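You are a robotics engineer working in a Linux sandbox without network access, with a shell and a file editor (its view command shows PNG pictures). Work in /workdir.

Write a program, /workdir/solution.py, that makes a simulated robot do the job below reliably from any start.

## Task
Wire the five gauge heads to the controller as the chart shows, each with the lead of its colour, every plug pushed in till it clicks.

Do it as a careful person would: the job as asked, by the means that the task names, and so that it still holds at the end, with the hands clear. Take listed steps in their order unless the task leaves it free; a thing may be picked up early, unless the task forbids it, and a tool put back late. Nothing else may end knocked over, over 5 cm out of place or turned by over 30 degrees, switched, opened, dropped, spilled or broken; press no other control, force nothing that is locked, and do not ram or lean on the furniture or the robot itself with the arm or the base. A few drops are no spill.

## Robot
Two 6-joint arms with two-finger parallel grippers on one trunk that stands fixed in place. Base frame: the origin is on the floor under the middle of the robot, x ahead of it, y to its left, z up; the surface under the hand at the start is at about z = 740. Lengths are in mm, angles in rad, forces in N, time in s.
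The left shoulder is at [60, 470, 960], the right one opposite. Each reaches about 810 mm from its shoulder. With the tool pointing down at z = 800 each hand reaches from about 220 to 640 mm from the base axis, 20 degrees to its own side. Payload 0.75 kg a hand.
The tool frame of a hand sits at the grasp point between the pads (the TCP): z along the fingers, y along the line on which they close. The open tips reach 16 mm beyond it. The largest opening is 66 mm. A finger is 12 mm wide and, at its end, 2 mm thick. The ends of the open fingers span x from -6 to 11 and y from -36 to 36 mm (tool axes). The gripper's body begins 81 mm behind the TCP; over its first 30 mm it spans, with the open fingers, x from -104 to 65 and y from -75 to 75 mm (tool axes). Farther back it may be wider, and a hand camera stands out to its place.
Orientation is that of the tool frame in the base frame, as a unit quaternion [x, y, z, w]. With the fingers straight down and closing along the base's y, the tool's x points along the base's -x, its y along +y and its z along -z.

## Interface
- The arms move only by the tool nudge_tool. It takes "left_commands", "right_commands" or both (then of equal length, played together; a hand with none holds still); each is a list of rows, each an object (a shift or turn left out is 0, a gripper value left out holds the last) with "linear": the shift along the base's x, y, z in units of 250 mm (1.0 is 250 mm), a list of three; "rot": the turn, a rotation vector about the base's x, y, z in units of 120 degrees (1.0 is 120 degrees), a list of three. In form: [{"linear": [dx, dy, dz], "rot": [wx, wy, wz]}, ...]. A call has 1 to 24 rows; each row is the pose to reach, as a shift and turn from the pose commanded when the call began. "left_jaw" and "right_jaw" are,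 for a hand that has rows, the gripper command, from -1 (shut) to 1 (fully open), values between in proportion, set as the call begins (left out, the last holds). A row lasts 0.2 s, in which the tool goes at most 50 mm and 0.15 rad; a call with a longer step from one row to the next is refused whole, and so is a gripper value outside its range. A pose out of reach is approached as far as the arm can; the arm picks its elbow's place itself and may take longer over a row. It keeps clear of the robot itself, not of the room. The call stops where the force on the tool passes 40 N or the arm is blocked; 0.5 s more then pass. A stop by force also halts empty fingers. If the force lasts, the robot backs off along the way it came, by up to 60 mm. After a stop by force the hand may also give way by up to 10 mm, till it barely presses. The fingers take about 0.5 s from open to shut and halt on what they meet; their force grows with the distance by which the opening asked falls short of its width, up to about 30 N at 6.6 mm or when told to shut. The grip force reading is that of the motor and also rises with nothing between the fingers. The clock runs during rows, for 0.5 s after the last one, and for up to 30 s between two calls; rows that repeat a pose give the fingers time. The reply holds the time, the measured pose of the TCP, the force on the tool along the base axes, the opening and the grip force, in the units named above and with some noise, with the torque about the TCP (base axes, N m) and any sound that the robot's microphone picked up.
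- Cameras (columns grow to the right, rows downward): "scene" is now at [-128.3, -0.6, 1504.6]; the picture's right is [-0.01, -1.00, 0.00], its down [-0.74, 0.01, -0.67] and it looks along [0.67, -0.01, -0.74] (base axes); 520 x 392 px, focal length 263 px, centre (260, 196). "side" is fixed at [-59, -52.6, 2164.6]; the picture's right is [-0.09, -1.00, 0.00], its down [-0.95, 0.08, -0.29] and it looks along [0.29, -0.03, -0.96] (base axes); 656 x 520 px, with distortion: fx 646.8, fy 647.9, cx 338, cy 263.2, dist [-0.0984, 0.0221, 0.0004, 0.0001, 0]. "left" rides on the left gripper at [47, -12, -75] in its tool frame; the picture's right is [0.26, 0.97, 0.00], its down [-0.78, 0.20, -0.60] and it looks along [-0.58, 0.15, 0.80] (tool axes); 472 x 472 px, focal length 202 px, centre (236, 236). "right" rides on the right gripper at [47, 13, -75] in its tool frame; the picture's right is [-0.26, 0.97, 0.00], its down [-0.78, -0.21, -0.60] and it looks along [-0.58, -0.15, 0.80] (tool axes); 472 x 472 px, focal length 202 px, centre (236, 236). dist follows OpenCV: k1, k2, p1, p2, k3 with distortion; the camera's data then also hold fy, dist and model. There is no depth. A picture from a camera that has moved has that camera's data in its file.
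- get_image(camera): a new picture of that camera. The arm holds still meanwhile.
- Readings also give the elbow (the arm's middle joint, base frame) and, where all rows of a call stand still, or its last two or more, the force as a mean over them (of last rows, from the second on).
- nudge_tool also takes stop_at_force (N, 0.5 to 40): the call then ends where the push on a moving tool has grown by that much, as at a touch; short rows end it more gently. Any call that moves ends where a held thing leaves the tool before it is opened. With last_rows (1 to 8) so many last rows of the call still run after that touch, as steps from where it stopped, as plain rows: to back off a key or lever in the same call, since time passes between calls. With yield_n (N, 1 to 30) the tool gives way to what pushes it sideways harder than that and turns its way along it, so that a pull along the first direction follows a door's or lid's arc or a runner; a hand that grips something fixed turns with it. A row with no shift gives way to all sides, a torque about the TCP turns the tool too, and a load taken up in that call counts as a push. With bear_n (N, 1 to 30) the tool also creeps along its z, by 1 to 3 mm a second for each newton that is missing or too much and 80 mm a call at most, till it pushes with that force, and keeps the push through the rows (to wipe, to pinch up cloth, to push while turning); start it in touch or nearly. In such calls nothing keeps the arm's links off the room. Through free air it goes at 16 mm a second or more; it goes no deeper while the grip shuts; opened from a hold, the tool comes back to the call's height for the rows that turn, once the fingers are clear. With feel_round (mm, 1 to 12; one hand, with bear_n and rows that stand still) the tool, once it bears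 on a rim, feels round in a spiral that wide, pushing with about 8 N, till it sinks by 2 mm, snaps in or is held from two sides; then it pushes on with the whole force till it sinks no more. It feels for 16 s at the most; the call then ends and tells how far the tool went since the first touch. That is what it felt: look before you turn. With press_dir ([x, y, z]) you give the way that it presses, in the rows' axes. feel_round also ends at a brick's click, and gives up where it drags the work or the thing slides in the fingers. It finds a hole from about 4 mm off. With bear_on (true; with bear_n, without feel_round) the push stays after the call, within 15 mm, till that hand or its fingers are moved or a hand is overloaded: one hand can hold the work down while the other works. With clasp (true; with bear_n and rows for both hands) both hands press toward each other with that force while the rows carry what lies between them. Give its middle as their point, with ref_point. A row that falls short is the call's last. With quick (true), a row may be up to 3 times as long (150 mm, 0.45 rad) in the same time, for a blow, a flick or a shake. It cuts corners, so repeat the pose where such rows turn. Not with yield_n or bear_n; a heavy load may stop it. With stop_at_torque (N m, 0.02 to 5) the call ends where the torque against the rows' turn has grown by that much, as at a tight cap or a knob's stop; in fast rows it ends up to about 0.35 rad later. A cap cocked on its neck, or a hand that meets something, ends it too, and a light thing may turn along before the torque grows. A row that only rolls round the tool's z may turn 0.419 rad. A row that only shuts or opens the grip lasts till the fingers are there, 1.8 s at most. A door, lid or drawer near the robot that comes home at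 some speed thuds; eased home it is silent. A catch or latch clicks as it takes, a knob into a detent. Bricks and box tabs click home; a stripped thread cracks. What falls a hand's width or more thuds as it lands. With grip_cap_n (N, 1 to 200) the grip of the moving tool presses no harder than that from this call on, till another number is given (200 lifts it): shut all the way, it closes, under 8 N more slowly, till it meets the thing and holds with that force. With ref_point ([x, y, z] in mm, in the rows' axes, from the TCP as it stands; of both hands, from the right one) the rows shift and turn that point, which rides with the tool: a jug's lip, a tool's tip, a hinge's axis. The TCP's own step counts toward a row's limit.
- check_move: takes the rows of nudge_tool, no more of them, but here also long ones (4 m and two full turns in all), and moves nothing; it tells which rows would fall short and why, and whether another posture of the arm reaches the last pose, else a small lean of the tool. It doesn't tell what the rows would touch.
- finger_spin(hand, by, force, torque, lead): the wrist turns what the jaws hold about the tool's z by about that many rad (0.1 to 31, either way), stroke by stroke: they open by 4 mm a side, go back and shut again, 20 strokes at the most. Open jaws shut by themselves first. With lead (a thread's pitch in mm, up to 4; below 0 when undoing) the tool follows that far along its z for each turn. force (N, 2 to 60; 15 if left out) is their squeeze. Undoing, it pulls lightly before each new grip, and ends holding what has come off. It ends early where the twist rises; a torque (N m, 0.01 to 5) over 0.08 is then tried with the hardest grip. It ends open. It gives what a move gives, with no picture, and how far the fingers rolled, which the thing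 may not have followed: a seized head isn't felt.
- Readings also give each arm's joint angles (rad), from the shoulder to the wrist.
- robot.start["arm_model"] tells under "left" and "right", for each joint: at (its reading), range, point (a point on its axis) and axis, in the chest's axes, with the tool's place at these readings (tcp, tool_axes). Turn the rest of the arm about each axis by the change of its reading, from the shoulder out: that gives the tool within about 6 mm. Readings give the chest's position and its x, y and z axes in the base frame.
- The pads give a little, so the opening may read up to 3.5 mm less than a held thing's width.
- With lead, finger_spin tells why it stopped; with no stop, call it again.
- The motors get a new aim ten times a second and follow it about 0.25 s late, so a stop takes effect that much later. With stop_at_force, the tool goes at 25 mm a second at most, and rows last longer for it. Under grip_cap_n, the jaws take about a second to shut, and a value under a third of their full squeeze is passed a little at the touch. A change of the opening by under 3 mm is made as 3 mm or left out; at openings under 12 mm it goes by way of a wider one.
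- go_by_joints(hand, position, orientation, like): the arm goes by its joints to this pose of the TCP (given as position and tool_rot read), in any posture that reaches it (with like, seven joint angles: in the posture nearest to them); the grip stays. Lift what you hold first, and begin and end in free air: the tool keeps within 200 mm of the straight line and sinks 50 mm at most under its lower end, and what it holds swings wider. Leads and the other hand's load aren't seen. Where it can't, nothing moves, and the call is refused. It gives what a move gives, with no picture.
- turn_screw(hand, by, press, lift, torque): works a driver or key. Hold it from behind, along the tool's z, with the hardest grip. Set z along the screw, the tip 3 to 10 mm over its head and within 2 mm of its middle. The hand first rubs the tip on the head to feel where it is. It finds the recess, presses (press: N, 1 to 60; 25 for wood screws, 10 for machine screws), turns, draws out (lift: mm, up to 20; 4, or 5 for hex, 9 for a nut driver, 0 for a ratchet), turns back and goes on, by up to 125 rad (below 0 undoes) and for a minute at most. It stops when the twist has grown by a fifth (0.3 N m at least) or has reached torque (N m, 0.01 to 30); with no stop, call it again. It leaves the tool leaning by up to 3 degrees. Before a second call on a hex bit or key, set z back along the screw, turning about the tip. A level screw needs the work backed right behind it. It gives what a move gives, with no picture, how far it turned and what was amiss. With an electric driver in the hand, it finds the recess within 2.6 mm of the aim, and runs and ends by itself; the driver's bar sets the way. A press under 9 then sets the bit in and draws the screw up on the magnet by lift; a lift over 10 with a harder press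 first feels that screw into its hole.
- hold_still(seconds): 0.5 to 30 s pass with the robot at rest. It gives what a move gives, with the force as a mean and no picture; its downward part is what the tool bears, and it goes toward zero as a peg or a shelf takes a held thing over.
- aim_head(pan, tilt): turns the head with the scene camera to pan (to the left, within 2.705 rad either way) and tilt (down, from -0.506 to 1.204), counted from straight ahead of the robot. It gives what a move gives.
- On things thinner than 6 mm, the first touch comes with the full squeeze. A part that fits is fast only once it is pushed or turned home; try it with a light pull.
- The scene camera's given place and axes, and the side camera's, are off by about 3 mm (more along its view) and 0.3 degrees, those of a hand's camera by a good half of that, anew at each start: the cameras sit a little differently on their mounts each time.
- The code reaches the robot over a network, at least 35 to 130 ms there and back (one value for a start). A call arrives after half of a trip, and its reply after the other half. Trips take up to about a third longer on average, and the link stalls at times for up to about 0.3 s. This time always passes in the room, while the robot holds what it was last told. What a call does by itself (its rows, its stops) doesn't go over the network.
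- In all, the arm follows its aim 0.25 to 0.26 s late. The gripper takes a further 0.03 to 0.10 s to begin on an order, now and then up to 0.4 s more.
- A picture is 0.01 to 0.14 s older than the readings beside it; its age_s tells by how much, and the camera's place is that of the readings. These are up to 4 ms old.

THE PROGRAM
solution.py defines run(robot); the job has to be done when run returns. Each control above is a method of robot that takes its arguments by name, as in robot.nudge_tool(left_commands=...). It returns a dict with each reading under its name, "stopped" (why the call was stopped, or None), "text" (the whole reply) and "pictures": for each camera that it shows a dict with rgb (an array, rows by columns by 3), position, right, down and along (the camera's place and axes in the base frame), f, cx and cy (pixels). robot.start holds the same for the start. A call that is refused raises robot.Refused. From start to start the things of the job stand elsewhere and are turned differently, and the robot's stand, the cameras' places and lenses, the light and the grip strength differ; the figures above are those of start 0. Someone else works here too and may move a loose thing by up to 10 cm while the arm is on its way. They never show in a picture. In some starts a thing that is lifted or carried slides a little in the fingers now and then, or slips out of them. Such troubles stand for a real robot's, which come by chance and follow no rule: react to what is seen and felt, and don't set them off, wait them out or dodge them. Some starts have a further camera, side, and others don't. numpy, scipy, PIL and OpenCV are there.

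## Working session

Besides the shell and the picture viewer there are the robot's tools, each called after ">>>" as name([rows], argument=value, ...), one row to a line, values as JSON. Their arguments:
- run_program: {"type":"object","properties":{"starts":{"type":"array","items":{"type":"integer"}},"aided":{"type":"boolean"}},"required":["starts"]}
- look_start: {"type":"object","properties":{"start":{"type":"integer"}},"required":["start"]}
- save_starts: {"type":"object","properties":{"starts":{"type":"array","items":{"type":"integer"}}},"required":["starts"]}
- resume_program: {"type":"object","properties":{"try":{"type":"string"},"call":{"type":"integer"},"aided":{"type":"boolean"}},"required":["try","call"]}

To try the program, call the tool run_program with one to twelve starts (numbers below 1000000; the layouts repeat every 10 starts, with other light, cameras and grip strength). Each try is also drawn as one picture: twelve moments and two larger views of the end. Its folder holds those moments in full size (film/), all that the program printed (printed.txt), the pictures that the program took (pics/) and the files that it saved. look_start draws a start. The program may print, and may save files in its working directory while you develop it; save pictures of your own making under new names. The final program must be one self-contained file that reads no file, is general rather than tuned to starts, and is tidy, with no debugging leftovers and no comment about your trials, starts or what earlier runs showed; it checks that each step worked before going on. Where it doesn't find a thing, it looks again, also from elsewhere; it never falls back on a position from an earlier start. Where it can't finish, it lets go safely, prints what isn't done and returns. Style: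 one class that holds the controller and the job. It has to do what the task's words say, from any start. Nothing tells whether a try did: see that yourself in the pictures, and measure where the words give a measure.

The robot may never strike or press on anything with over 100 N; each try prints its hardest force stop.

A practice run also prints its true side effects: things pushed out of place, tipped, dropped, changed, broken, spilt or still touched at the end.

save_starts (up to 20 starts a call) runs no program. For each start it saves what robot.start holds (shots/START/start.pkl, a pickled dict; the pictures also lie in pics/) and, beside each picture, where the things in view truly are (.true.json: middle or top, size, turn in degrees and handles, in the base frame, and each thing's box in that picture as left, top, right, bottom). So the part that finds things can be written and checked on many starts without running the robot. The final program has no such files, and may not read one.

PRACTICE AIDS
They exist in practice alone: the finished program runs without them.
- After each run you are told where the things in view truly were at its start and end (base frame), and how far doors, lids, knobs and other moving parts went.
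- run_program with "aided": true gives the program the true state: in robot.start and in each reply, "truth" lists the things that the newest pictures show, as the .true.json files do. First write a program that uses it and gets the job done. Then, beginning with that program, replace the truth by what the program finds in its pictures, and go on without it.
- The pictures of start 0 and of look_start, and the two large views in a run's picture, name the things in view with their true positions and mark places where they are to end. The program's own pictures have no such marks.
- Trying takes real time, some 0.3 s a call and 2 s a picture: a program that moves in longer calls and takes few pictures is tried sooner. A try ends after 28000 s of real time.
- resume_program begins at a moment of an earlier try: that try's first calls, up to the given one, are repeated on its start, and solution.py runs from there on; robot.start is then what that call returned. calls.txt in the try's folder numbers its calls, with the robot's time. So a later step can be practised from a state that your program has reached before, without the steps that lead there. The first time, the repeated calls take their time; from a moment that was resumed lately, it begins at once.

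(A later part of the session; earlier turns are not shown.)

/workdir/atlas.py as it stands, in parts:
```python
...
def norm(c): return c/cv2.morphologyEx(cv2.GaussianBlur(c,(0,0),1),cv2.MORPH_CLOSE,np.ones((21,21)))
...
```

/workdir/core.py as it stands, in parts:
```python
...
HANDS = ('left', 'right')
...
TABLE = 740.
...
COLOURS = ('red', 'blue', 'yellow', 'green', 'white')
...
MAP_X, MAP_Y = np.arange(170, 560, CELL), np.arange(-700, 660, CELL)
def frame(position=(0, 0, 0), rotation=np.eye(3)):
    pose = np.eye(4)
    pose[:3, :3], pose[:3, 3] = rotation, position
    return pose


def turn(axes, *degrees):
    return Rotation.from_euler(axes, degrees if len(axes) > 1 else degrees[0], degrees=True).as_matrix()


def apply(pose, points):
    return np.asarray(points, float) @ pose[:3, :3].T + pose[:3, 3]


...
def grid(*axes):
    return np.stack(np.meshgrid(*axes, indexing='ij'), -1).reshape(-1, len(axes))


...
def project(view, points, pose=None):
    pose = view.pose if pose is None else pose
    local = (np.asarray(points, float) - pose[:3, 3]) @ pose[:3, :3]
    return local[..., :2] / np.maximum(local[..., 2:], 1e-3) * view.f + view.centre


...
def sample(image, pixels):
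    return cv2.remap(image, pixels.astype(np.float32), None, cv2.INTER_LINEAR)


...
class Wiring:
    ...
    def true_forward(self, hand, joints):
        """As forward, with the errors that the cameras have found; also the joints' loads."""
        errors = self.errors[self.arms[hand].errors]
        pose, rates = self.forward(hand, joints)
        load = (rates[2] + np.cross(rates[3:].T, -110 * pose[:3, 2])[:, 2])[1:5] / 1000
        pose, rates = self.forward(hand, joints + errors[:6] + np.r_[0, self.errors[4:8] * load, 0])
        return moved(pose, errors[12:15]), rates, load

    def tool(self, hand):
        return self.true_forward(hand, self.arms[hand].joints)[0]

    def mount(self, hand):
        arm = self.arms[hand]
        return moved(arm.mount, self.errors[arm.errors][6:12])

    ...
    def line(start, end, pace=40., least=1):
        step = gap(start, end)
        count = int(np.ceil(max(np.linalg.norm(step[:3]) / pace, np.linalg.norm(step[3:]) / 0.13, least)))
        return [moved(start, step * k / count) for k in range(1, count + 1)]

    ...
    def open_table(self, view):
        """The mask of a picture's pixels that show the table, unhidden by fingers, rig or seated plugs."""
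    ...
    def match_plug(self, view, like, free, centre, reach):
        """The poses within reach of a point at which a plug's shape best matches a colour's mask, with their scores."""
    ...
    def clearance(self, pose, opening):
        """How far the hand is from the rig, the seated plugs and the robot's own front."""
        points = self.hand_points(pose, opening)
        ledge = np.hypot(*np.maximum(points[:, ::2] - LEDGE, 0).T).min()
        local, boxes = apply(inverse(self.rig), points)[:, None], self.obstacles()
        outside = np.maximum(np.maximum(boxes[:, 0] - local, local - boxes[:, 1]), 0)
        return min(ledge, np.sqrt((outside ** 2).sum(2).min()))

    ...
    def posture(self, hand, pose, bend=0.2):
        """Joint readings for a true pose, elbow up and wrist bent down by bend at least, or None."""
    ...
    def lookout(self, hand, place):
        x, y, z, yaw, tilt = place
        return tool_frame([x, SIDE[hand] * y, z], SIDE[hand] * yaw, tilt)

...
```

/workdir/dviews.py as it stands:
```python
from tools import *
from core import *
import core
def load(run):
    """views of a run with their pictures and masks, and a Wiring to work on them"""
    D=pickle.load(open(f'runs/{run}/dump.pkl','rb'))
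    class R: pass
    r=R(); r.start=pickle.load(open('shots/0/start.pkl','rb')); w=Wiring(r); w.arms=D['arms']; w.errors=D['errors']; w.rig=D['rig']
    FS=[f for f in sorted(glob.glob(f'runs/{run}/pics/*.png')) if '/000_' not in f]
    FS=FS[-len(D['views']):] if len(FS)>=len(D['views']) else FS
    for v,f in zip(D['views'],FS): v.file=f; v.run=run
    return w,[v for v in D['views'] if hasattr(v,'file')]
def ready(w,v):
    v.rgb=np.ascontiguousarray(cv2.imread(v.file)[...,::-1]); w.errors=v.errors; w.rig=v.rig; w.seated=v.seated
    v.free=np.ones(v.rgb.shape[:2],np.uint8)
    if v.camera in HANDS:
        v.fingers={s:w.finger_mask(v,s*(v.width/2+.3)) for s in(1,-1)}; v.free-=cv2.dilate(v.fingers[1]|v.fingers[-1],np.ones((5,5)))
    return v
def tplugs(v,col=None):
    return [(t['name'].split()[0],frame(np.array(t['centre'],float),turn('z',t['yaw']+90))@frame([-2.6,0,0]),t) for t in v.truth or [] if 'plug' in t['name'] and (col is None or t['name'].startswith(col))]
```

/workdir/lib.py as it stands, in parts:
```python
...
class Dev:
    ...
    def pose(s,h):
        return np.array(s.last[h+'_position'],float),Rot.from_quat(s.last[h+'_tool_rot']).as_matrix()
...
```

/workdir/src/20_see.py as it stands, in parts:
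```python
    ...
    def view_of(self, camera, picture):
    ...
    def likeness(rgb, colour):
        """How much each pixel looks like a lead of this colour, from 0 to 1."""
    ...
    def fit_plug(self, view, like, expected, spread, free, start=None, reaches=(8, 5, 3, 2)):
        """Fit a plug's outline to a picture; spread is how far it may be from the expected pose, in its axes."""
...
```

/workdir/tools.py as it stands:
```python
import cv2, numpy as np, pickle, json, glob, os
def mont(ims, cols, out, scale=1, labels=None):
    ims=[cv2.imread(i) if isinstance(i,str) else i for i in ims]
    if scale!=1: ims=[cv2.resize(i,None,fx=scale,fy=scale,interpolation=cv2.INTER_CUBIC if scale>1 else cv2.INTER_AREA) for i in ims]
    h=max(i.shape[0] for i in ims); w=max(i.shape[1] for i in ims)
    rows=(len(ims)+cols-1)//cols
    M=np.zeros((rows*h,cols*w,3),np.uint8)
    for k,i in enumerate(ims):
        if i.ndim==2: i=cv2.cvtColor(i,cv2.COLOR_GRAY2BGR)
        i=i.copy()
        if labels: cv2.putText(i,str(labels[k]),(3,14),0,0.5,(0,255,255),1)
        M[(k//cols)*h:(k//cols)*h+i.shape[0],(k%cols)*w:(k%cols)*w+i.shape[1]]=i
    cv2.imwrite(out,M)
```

View /workdir/runs/012_start6/film.png

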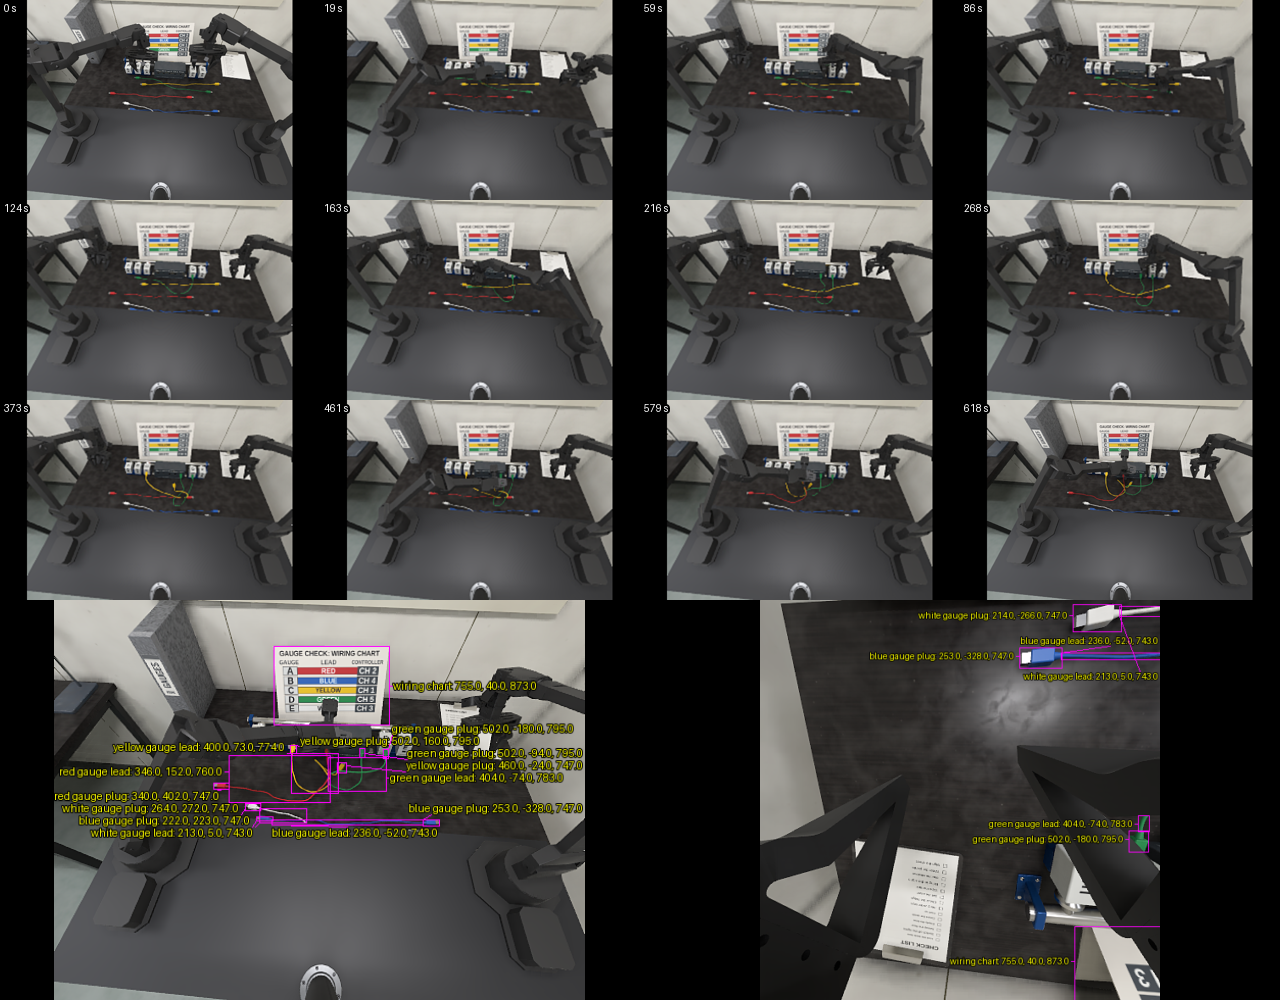

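```bash
cd /workdir && cat > t25.py <<'E'
from dviews import *
import sys,time
np.set_printoptions(precision=2,suppress=True,linewidth=200)
for run in ['012_start6','012_start3']:
    w,V=load(run)
    for v in V:
        if getattr(v,'kind','')!='close': continue
        ready(w,v); like=w.likeness(v.rgb,v.colour); free=w.open_table(v)
        t0=time.time()
        (sc,pose),(rv,_)=w.match_plug(v,like,free,v.expected[:3,3],25)
        T=sorted(tplugs(v,v.colour),key=lambda a:np.linalg.norm(a[1][:3,3]-pose[:3,3]))[0]
        out=[]
        for roll in (0,30,-30,60,-60,90):
            r=np.radians(roll); z=TABLE+2.1+5.9*abs(np.sin(r))+4.9*np.cos(r)
            sight=pose[:3,3]-v.pose[:3,3]
            p=frame(pose[:3,3]+sight*(z-pose[2,3])/sight[2],pose[:3,:3]@turn('x',roll))
            f=w.fit_plug(v,like,p,[10,10,10,.2,.08,.15],v.free,reaches=(5,3,2))
            if f: e=Rotation.from_matrix(f.pose[:3,:3]).as_euler('ZYX',degrees=True); out.append('%d>%.0f q%.2f z%.0f'%(roll,e[2],f.quality,f.pose[2,3]))
        print(run[-1],v.n,v.colour,'%.2f %.2f'%(sc,rv),T[2]['foot_top_z'],' | '.join(out),'%.1fs'%(time.time()-t0))
E
python t25.py; for s in 3 6; do grep -e "    tip" -e HEARD -e push -e MISSED -e CLICKED -e STOP runs/012_start$s/log.txt | sed -e 's/.*tip \[ *\([-0-9.]*\) *\([-0-9.]*\) *\([-0-9.]*\) *\].*/\1/' -e 's/.*push.*/\n>/' -e 's/.*HEARD.*/SNAP/' -e 's/.*STOP.*/STOP/' -e 's/.*\] //' | tr '\n' ' ' | sed 's/>/\n/g'; done
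```

```text
6 70 green 0.87 0.67 [740.0, 754.0] 0>0 q0.84 z750 | 30>1 q0.85 z750 | -30>-22 q0.67 z750 | 60>54 q0.62 z748 | -60>-73 q0.68 z747 | 90>90 q0.62 z756 0.2s
6 121 green 0.84 0.65 [740.0, 754.0] 0>0 q0.98 z748 | 30>1 q0.97 z748 | -30>-36 q0.73 z750 | 60>40 q0.74 z748 | -60>-77 q0.82 z748 | 90>103 q0.84 z748 0.2s
6 142 green 0.80 0.67 [739.0, 757.0] 0>1 q0.87 z749 | 30>12 q0.70 z744 | -30>-24 q0.58 z748 | 60>58 q0.60 z749 | -60>-70 q0.63 z745 | 90>88 q0.73 z760 0.2s
6 194 yellow 0.87 0.66 [740.0, 754.0] 0>-0 q0.98 z748 | 30>20 q0.64 z747 | -30>-1 q0.97 z748 | 60>77 q0.75 z747 | -60>-62 q0.62 z749 | 90>91 q0.76 z757 0.2s
6 244 yellow 0.84 0.61 [740.0, 754.0] 0>1 q0.93 z751 | 30>5 q0.86 z750 | -30>-6 q0.85 z750 | 60>73 q0.82 z749 | -60>-73 q0.83 z749 | 90>90 q0.70 z762 0.2s
6 263 yellow 0.73 0.64 [740.0, 761.0] 0>-5 q0.36 z754 | 30>36 q0.77 z753 | -30>-42 q1.00 z753 | 60>38 q0.75 z753 | -60>-42 q1.00 z753 | 90>77 q0.28 z752 0.2s
6 280 yellow 0.74 0.65 [740.0, 761.0] 0>0 q0.30 z755 | 30>36 q0.75 z753 | -30>-41 q0.99 z753 | 60>46 q0.78 z753 | -60>-41 q0.99 z753 | 90>77 q0.32 z750 0.1s
6 295 yellow 0.74 0.64 [740.0, 761.0] 0>7 q0.39 z760 | 30>36 q0.77 z753 | -30>-41 q1.00 z753 | 60>37 q0.77 z753 | -60>-41 q1.00 z753 | 90>73 q0.35 z751 0.2s
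6 314 yellow 0.74 0.65 [740.0, 761.0] 0>2 q0.31 z757 | 30>36 q0.75 z753 | -30>-42 q1.00 z753 | 60>36 q0.79 z753 | -60>-42 q1.00 z753 | 90>74 q0.36 z751 0.2s
6 335 yellow 0.79 0.57 [740.0, 761.0] 0>30 q0.79 z754 | 30>37 q0.82 z754 | -30>-42 q0.99 z753 | 60>38 q0.81 z754 | -60>-42 q0.99 z753 | 90>97 q0.45 z763 0.2s
6 344 yellow 0.75 0.64 [740.0, 761.0] 0>-5 q0.34 z754 | 30>35 q0.79 z753 | -30>-42 q1.00 z753 | 60>36 q0.79 z753 | -60>-42 q1.00 z753 | 90>76 q0.33 z753 0.2s
6 365 yellow 0.77 0.56 [740.0, 761.0] 0>33 q0.81 z755 | 30>37 q0.84 z755 | -30>-42 q0.99 z754 | 60>37 q0.83 z755 | -60>-42 q0.99 z754 | 90>110 q0.48 z759 0.2s
6 374 yellow 0.73 0.66 [740.0, 761.0] 0>-3 q0.35 z754 | 30>36 q0.75 z753 | -30>-41 q1.00 z753 | 60>47 q0.78 z753 | -60>-41 q1.00 z753 | 90>78 q0.33 z750 0.2s
6 390 yellow 0.78 0.57 [740.0, 761.0] 0>28 q0.76 z755 | 30>36 q0.84 z754 | -30>-42 q0.98 z754 | 60>37 q0.82 z754 | -60>-43 q0.98 z754 | 90>104 q0.51 z760 0.2s
6 399 yellow 0.72 0.65 [740.0, 761.0] 0>8 q0.42 z759 | 30>36 q0.78 z753 | -30>-42 q1.00 z753 | 60>38 q0.77 z753 | -60>-42 q1.00 z753 | 90>80 q0.33 z753 0.2s
6 417 yellow 0.78 0.56 [740.0, 761.0] 0>34 q0.85 z755 | 30>37 q0.85 z755 | -30>-42 q1.00 z755 | 60>37 q0.86 z755 | -60>-42 q1.00 z755 | 90>135 q0.93 z755 0.2s
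6 434 yellow 0.74 0.66 [740.0, 761.0] 0>7 q0.38 z759 | 30>36 q0.77 z753 | -30>-42 q1.00 z753 | 60>47 q0.78 z753 | -60>-42 q1.00 z753 | 90>78 q0.33 z752 0.2s
6 451 red 0.75 0.68 [740.0, 754.0] 0>-6 q0.44 z744 | 30>38 q0.48 z739 | -30>-34 q0.39 z740 | 60>59 q0.38 z741 | -60>-52 q0.38 z740 | 90>94 q0.33 z755 0.2s
3 68 yellow 0.89 0.67 [740.0, 754.0] 0>-1 q1.00 z749 | 30>1 q1.00 z748 | -30>-14 q0.70 z746 | 60>65 q0.68 z745 | -60>-75 q0.79 z745 | 90>89 q0.80 z758 0.2s
3 110 yellow 0.88 0.65 [740.0, 754.0] 0>-0 q1.00 z748 | 30>3 q0.96 z748 | -30>-7 q0.83 z747 | 60>67 q0.70 z744 | -60>-71 q0.73 z745 | 90>89 q0.91 z758 0.2s
3 243 red 0.88 0.66 [740.0, 754.0] 0>1 q0.97 z748 | 30>1 q0.97 z748 | -30>-17 q0.68 z746 | 60>62 q0.63 z745 | -60>-76 q0.77 z746 | 90>90 q0.69 z756 0.2s
3 288 red 0.87 0.65 [740.0, 754.0] 0>-0 q1.00 z748 | 30>0 q1.00 z749 | -30>-8 q0.78 z747 | 60>67 q0.70 z744 | -60>-70 q0.76 z745 | 90>90 q0.97 z758 0.2s
3 342 white 0.83 0.68 [740.0, 754.0] 0>-0 q0.94 z749 | 30>9 q0.73 z747 | -30>-1 q0.94 z748 | 60>81 q0.80 z752 | -60>-74 q0.74 z750 | 90>91 q0.67 z761 0.2s
3 368 white 0.83 0.66 [739.0, 757.0] 0>-3 q0.75 z752 | 30>26 q0.58 z739 | -30>-21 q0.63 z745 | 60>61 q0.70 z747 | -60>-81 q0.77 z751 | 90>91 q0.72 z756 0.1s
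3 409 white 0.84 0.67 [740.0, 754.0] 0>1 q1.00 z747 | 30>1 q1.00 z747 | -30>-12 q0.75 z746 | 60>72 q0.71 z751 | -60>-81 q0.79 z751 | 90>96 q0.80 z753 0.2s
3 487 green 0.81 0.63 [740.0, 754.0] 0>1 q0.99 z747 | 30>1 q1.00 z747 | -30>-9 q0.88 z746 | 60>69 q0.76 z744 | -60>-74 q0.83 z743 | 90>97 q0.65 z752 0.2s
3 531 green 0.79 0.68 [740.0, 754.0] 0>0 q0.89 z747 | 30>1 q0.90 z746 | -30>-18 q0.69 z747 | 60>62 q0.64 z746 | -60>-76 q0.73 z745 | 90>90 q0.69 z756 0.1s
3 581 blue 0.90 0.66 [740.0, 754.0] 0>-0 q1.00 z749 | 30>2 q0.98 z747 | -30>-9 q0.76 z747 | 60>67 q0.70 z743 | -60>-72 q0.79 z743 | 90>90 q0.82 z758 0.2s
3 630 blue 0.81 0.65 [740.0, 754.0] 0>1 q0.86 z746 | 30>34 q0.65 z746 | -30>0 q0.87 z745 | 60>77 q0.83 z743 | -60>-42 q0.64 z745 | 90>78 q0.87 z744 0.2s
3 648 blue 0.80 0.66 [740.0, 754.0] 0>0 q0.99 z748 | 30>12 q0.70 z745 | -30>-2 q0.95 z747 | 60>72 q0.73 z744 | -60>-67 q0.62 z744 | 90>90 q0.81 z757 0.2s
 
 -19.9 -16.57 -13.91 -10.18 -7.96 -5.74 -5.04 -1.48 -1. 0.44 0.81 2.96 3.92 4.64 5.22 5.79 SNAP 9.64 9.86 CLICKED  
 -22.17 -17.23 -13.28 -11.13 -7.77 -6.17 -4.83 -0.8 -0.04 0.19 0.24 MISSED  
 -20.69 -17.42 -13.87 -10.46 -7.75 -5.99 -4.85 -2.02 -0.35 0.1 0.88 3.89 5.1 5.41 5.74 6.72 6.95 SNAP 10.7 10.92 CLICKED  
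 -20.37 -16.97 -13.55 -10.99 -7.84 -6.58 -2.77 -0.91 -0.18 2.34 3.64 4.37 5. 5.5 5.84 SNAP 9.67 STOP 9.86 CLICKED  
 -20.89 -16.29 -13.6 -9.64 -7.7 -5.78 -1.7 -0.27 0.52 1.59 2.43 4.2 5. 5.8 5.95 6.87 7.12 7.36 SNAP 10.86 11.16 CLICKED  
 -21.04 -18.03 -13.37 -10.33 -8.01 -6.33 -2.52 -0.38 0.87 1.83 2.35 4.49 5.22 6.2 6.44 7.07 SNAP 10.86 11.21 CLICKED  
 -20.41 -16.97 -13.16 -10.77 -8.22 -6.16 -5.96 -2.83 -2.59 -0.82 1.08 1.87 4.51 5.69 5.8 6.11 6.3 6.67 6.96 STOP 7.13 MISSED  
 -21.34 -15.98 -13.61 -9.95 -7.88 -6.01 -2.21 -0.23 1.01 1.89 3.43 4.72 5.04 5.36 5.86 6.91 9.04 SNAP 10.76 10.82 CLICKED  
 -19.38 -17.19 -14.23 -11.12 -7.28 -5.53 -1.69 0.02 1.1 1.87 3.18 4.36 5.12 6.07 6.33 7.27 7.52 SNAP 10.97 11.08 CLICKED  
 -20.36 -16.3 -14.05 -9.89 -6.46 -6.96 -5.83 -2.97 -3.54 -0.3 0.76 1.44 2.66 4.84 5.69 5.93 7.42 7.51 9.94 SNAP 11.33 11.43 CLICKED  
 -21.33 -17.15 -13.52 -11.08 -7.85 -5.59 -5.29 -3.97 0.04 1.09 2.11 2.79 4.85 5.6 6.44 6.82 7.41 SNAP 11.06 11.58 CLICKED  
 -21.08 -15.6 -12.81 -9.91 -7.86 -5.77 -5.21 -3.88 -1.18 0.17 0.68 1.62 2.44 4.36 5.42 5.53 5.78 6.31 6.67 7.11 7.32 SNAP 11.16 STOP 11.22 CLICKED  
 -20.15 -17.6 -14.66 -11.36 -7.49 -6.06 -2.17 -1.16 -0.77 0.44 0.65 2.77 3.63 3.72 4.77 4.92 5.86 7.64 SNAP 9.92 10.16 CLICKED  
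 -22.19 -15.39 -12.59 -10.54 -8.53 -5.53 -1.36 0.57 1.33 3.14 5.03 6.01 6.23 6.7 6.94 7.5 7.94 8.32 SNAP 12.24 12.34 CLICKED  
 -21.91 -18.51 -13.55 -11. -8.25 -5.88 -4.17 -1.3 -0.19 0.16 1.31 3.37 4.4 4.77 5.35 6.16 6.32 SNAP 9.91 10.36 CLICKED  
 -20.34 -16.23 -13.16 -10.9 -7.99 -5.21 -3.03 -3.06 -3.07 -3.04 MISSED  
 -19.81 -17.17 -13.86 -11.35 -7.92 -5.64 -1.58 -0.66 -0.3 1.01 1.74 3.83 4.99 5.54 5.65 6.27 SNAP 10.56 STOP 10.68 CLICKED 
```

```bash
cd /workdir && cat > t26.py <<'E'
from dviews import *
np.set_printoptions(precision=2,suppress=True,linewidth=200)
w,V=load('012_start6'); w.errors[4:]=0; w.seated={}
r=pickle.load(open('shots/0/start.pkl','rb'))
P=grid(MAP_X,MAP_Y,[745]).reshape(len(MAP_X),len(MAP_Y),3)
def cov(h,place):
    w.arms[h].width=66; w.reply=r; v=w.view_of(h,r['pictures'][h]); t=w.lookout(h,place); v.pose=t@w.mount(h)
    j=w.posture(h,t,.1)
    if j is None: print('unreachable',h,place)
    sh=(sample(w.open_table(v),project(v,P))>0)&(np.linalg.norm(P-v.pose[:3,3],axis=2)<430)
    return cv2.erode(sh.astype(np.uint8),np.ones((9,25)),borderValue=1), w.clearance(t,66)
ims=[]
for L in ([(390, 410, 940, -15, -22), (385, 130, 935, -15, -18), (455, 140, 905, -15, 0), (450, 400, 905, -15, 0)],
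          [(365, 410, 970, -15, -14), (365, 130, 970, -15, -14), (470, 130, 925, -15, 6), (465, 400, 925, -15, 6)],
          [(365, 410, 970, -15, -14), (365, 130, 970, -15, -14), (475, 120, 940, -15, 6), (475, 400, 940, -15, 6)]):
  for ry in (-160,45):
    w.rig=frame([516,ry,795]); tot=0
    for h in HANDS:
        for pl in L:
            c,cl=cov(h,pl); tot=tot+c
            if cl<30: print('close',h,pl,cl)
    im=cv2.cvtColor(np.clip(tot*70+(tot>0)*60,0,255).astype(np.uint8)[::-1,::-1],cv2.COLOR_GRAY2BGR)
    for X in(200,516): cv2.line(im,(0,int(558-X)//2),(700,int(558-X)//2),(0,0,255))
    ims.append(im)
mont(ims,2,'tmp/a.png',1,list(range(8)))
E
python t26.py
```

```text
(no output)
```

View /workdir/tmp/a.png

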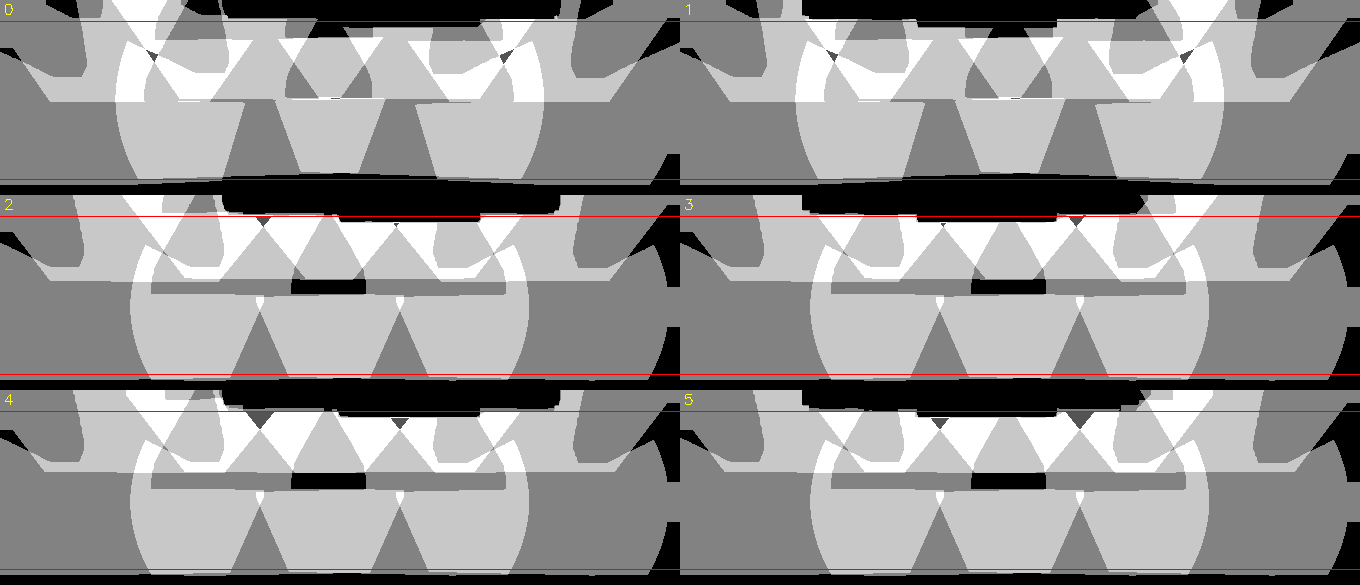

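```bash
cd /workdir && python - <<'E'
s=open('t26.py').read()
a=s.index('for L in'); b=s.index('  for ry in')
s=s[:a]+'''for L in ([(380, 410, 985, -15, -14), (380, 125, 985, -15, -14), (465, 125, 930, -15, 3), (465, 400, 930, -15, 3)],
          [(380, 410, 975, -15, -14), (380, 110, 985, -15, -14), (460, 115, 935, -15, 5), (460, 400, 935, -15, 5)]):
'''+s[b:]
open('t26.py','w').write(s)
E
python t26.py
```

```text
(no output)
```

View /workdir/tmp/a.png

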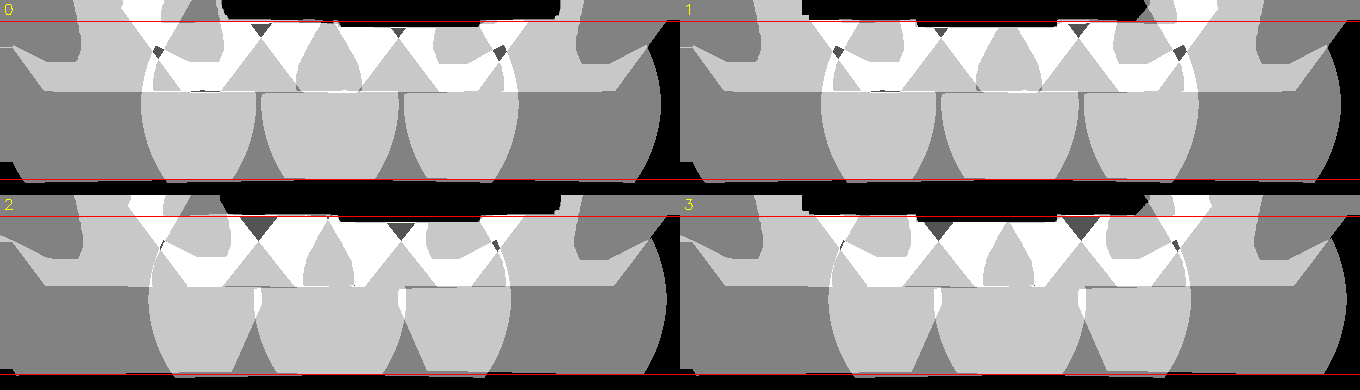

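```bash
cd /workdir && cat > t27.py <<'E'
from dviews import *
np.set_printoptions(precision=2,suppress=True,linewidth=200)
for s in range(10):
    t=json.load(open(f'shots/{s}/pics/000_scene.true.json')); t=t if isinstance(t,list) else t.get('things',t.get('truth'))
    print(s,[{k:v for k,v in a.items() if k not in('box','name')} for a in t if 'chart' in a['name']])
ims=[];lab=[]
for run in ['012_start2','012_start6','012_start9']:
    w,V=load(run)
    for v in V[1:21]:
        if v.camera=='scene': continue
        ready(w,v); c=[t for t in v.truth if 'chart' in t['name']]
        if not c: continue
        px=project(v,np.array(c[0]['centre'])+grid([0],np.arange(-130,131,20),np.arange(-80,81,20)))
        f=sample(v.free,px[None]).mean()
        if f>.7: ims.append(v.rgb[::-1,::-1,::-1].copy()); lab.append('%s:%d %.2f'%(run[-1],v.n,f)); print(lab[-1],v.tool[:3,3].round())
mont(ims[:8],4,'tmp/a.png',1,lab)
E
python t27.py
```

```text
0 [{'centre': [749.0, -55.0, 873.0], 'size': [420.0, 193.0, 265.0], 'yaw': -86.0, 'tilt': 0, 'foot_top_z': [740.0, 1005.0]}]
1 []
2 []
3 []
4 []
5 []
6 []
7 []
8 []
9 []
2:14 0.82 [461. 139. 828.]
2:33 1.00 [ 452. -218.  830.]
2:39 0.95 [465. -21. 819.]
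2:48 1.00 [ 458. -140.  906.]
6:14 1.00 [454. 189. 831.]
6:20 0.97 [464.  22. 815.]
6:33 1.00 [ 451. -166.  832.]
6:60 0.95 [458. 142. 909.]
9:17 0.99 [463.  22. 812.]
9:30 1.00 [ 455. -118.  828.]
9:57 1.00 [456. 140. 904.]
```

View /workdir/tmp/a.png

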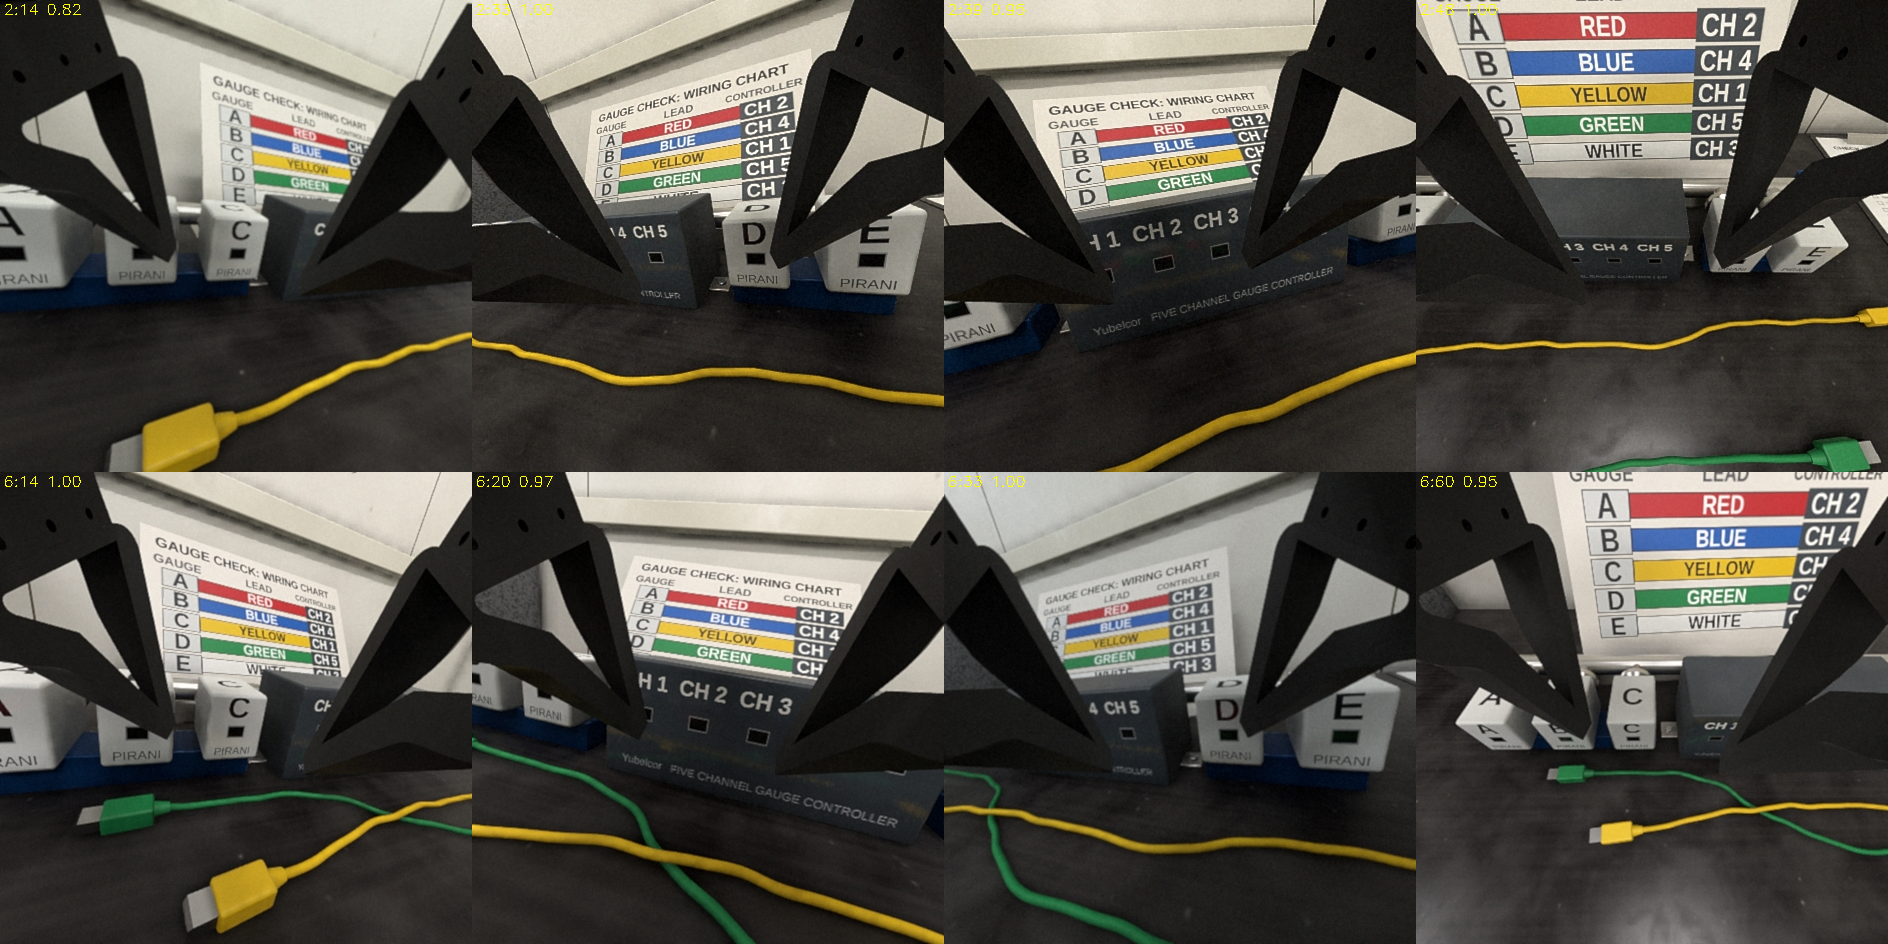

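```bash
cd /workdir && cat > t28.py <<'E'
from dviews import *
from scipy.optimize import least_squares
np.set_printoptions(precision=1,suppress=True,linewidth=200)
def quad(w,v,col):
    m=(w.likeness(v.rgb,col)>.5).astype(np.uint8); m[230:]=m[230:]; m[:250]=0
    n,l,st,_=cv2.connectedComponentsWithStats(cv2.morphologyEx(m,cv2.MORPH_CLOSE,np.ones((3,3))))
    if n<2: return None
    k=1+st[1:,4].argmax(); p=np.argwhere(l==k)[:,::-1].astype(np.int32); h=cv2.convexHull(p)
    for e in (1,1.5,2,3,4):
        q=cv2.approxPolyDP(h,e,True)[:,0]
        if len(q)==4: break
    else: return None
    if sample(cv2.erode(v.free,np.ones((7,7))),q[None].astype(float)).min()==0 or q.max()>468: return None
    q=q[np.argsort(-q[:,0])]; a=q[:2][np.argsort(-q[:2,1])]; b=q[2:][np.argsort(-q[2:,1])]
    return np.r_[a,b].astype(float)
for run in ['012_start2','012_start6','012_start9','012_start3']:
    w,V=load(run); obs=[]
    for v in V[1:22]:
        if v.camera=='scene': continue
        ready(w,v); w.errors=pickle.load(open(f'runs/{run}/dump.pkl','rb'))['errors']; v.pose=w.true_forward(v.camera,v.joints)[0]@w.mount(v.camera)
        for r,col in enumerate(COLOURS[:3]):
            q=quad(w,v,col)
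            if q is not None and np.linalg.norm(q[0]-q[2])>50: obs.append((v,r,q))
        c=[t for t in v.truth if 'chart' in t['name']] or c
    def pts(p,r):
        x,y,z,yaw,lean,wd,h,pitch=p
        return apply(frame([x,y,z],turn('ZY',yaw,lean)),[(0,a*wd/2,b*h/2-(r-2)*pitch) for a in(1,-1) for b in (1,-1)])
    f=lambda p:np.concatenate([(project(v,pts(p,r))-q).ravel() for v,r,q in obs])
    s=least_squares(f,[740,c[0]['centre'][1],860,0,20,220,33,40],loss='soft_l1')
    print(run,len(obs),s.x,np.median(np.abs(s.fun)).round(2),c[0]['centre'],c[0]['yaw'],w.rig[:3,3])
    if run[-1]=='2':
        x,y,z,yaw,lean=s.x[:5]; P=frame([x,y,z],turn('ZY',yaw,lean)); G=grid([0],np.arange(240,-240,-.5),np.arange(200,-140,-.5)).reshape(960,-1,3).transpose(1,0,2)
        mont([sample(v.rgb[...,::-1].copy(),project(v,apply(P,G))) for v in V if v.n in(33,48)],2,'tmp/a.png')
E
python t28.py; python -c "
from tools import *
a=cv2.imread('tmp/a.png'); b=cv2.imread('ink.png'); b=(b>0).astype(np.uint8)*255; print(b.shape); b=cv2.resize(b,(a.shape[1],int(b.shape[0]*a.shape[1]/b.shape[1]))); cv2.imwrite('tmp/a.png',np.vstack([a,b]))"
```

```text
012_start2 11 [714.3 -79.1 878.2   3.1  32.3 220.4  19.7  34.4] 1.17 [735.0, -91.0, 873.0] -87.0 [517.3 -58.  795.7]
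012_start6 7 [723.8  53.2 876.   -0.3  42.  216.5  21.7  41.9] 1.79 [755.0, 40.0, 873.0] -85.0 [511.3  -9.5 795.2]
012_start9 5 [729.6  99.3 877.6  -6.2  33.7 222.9  21.1  34.3] 0.52 [755.0, 83.0, 873.0] -95.0 [512.9  42.  794.6]
012_start3 8 [743.1 -70.4 877.2   2.1  34.  222.3  19.3  33.8] 1.1 [763.0, -80.0, 873.0] -90.0 [ 516.7 -161.6  794.8]
(300, 1860, 3)
```

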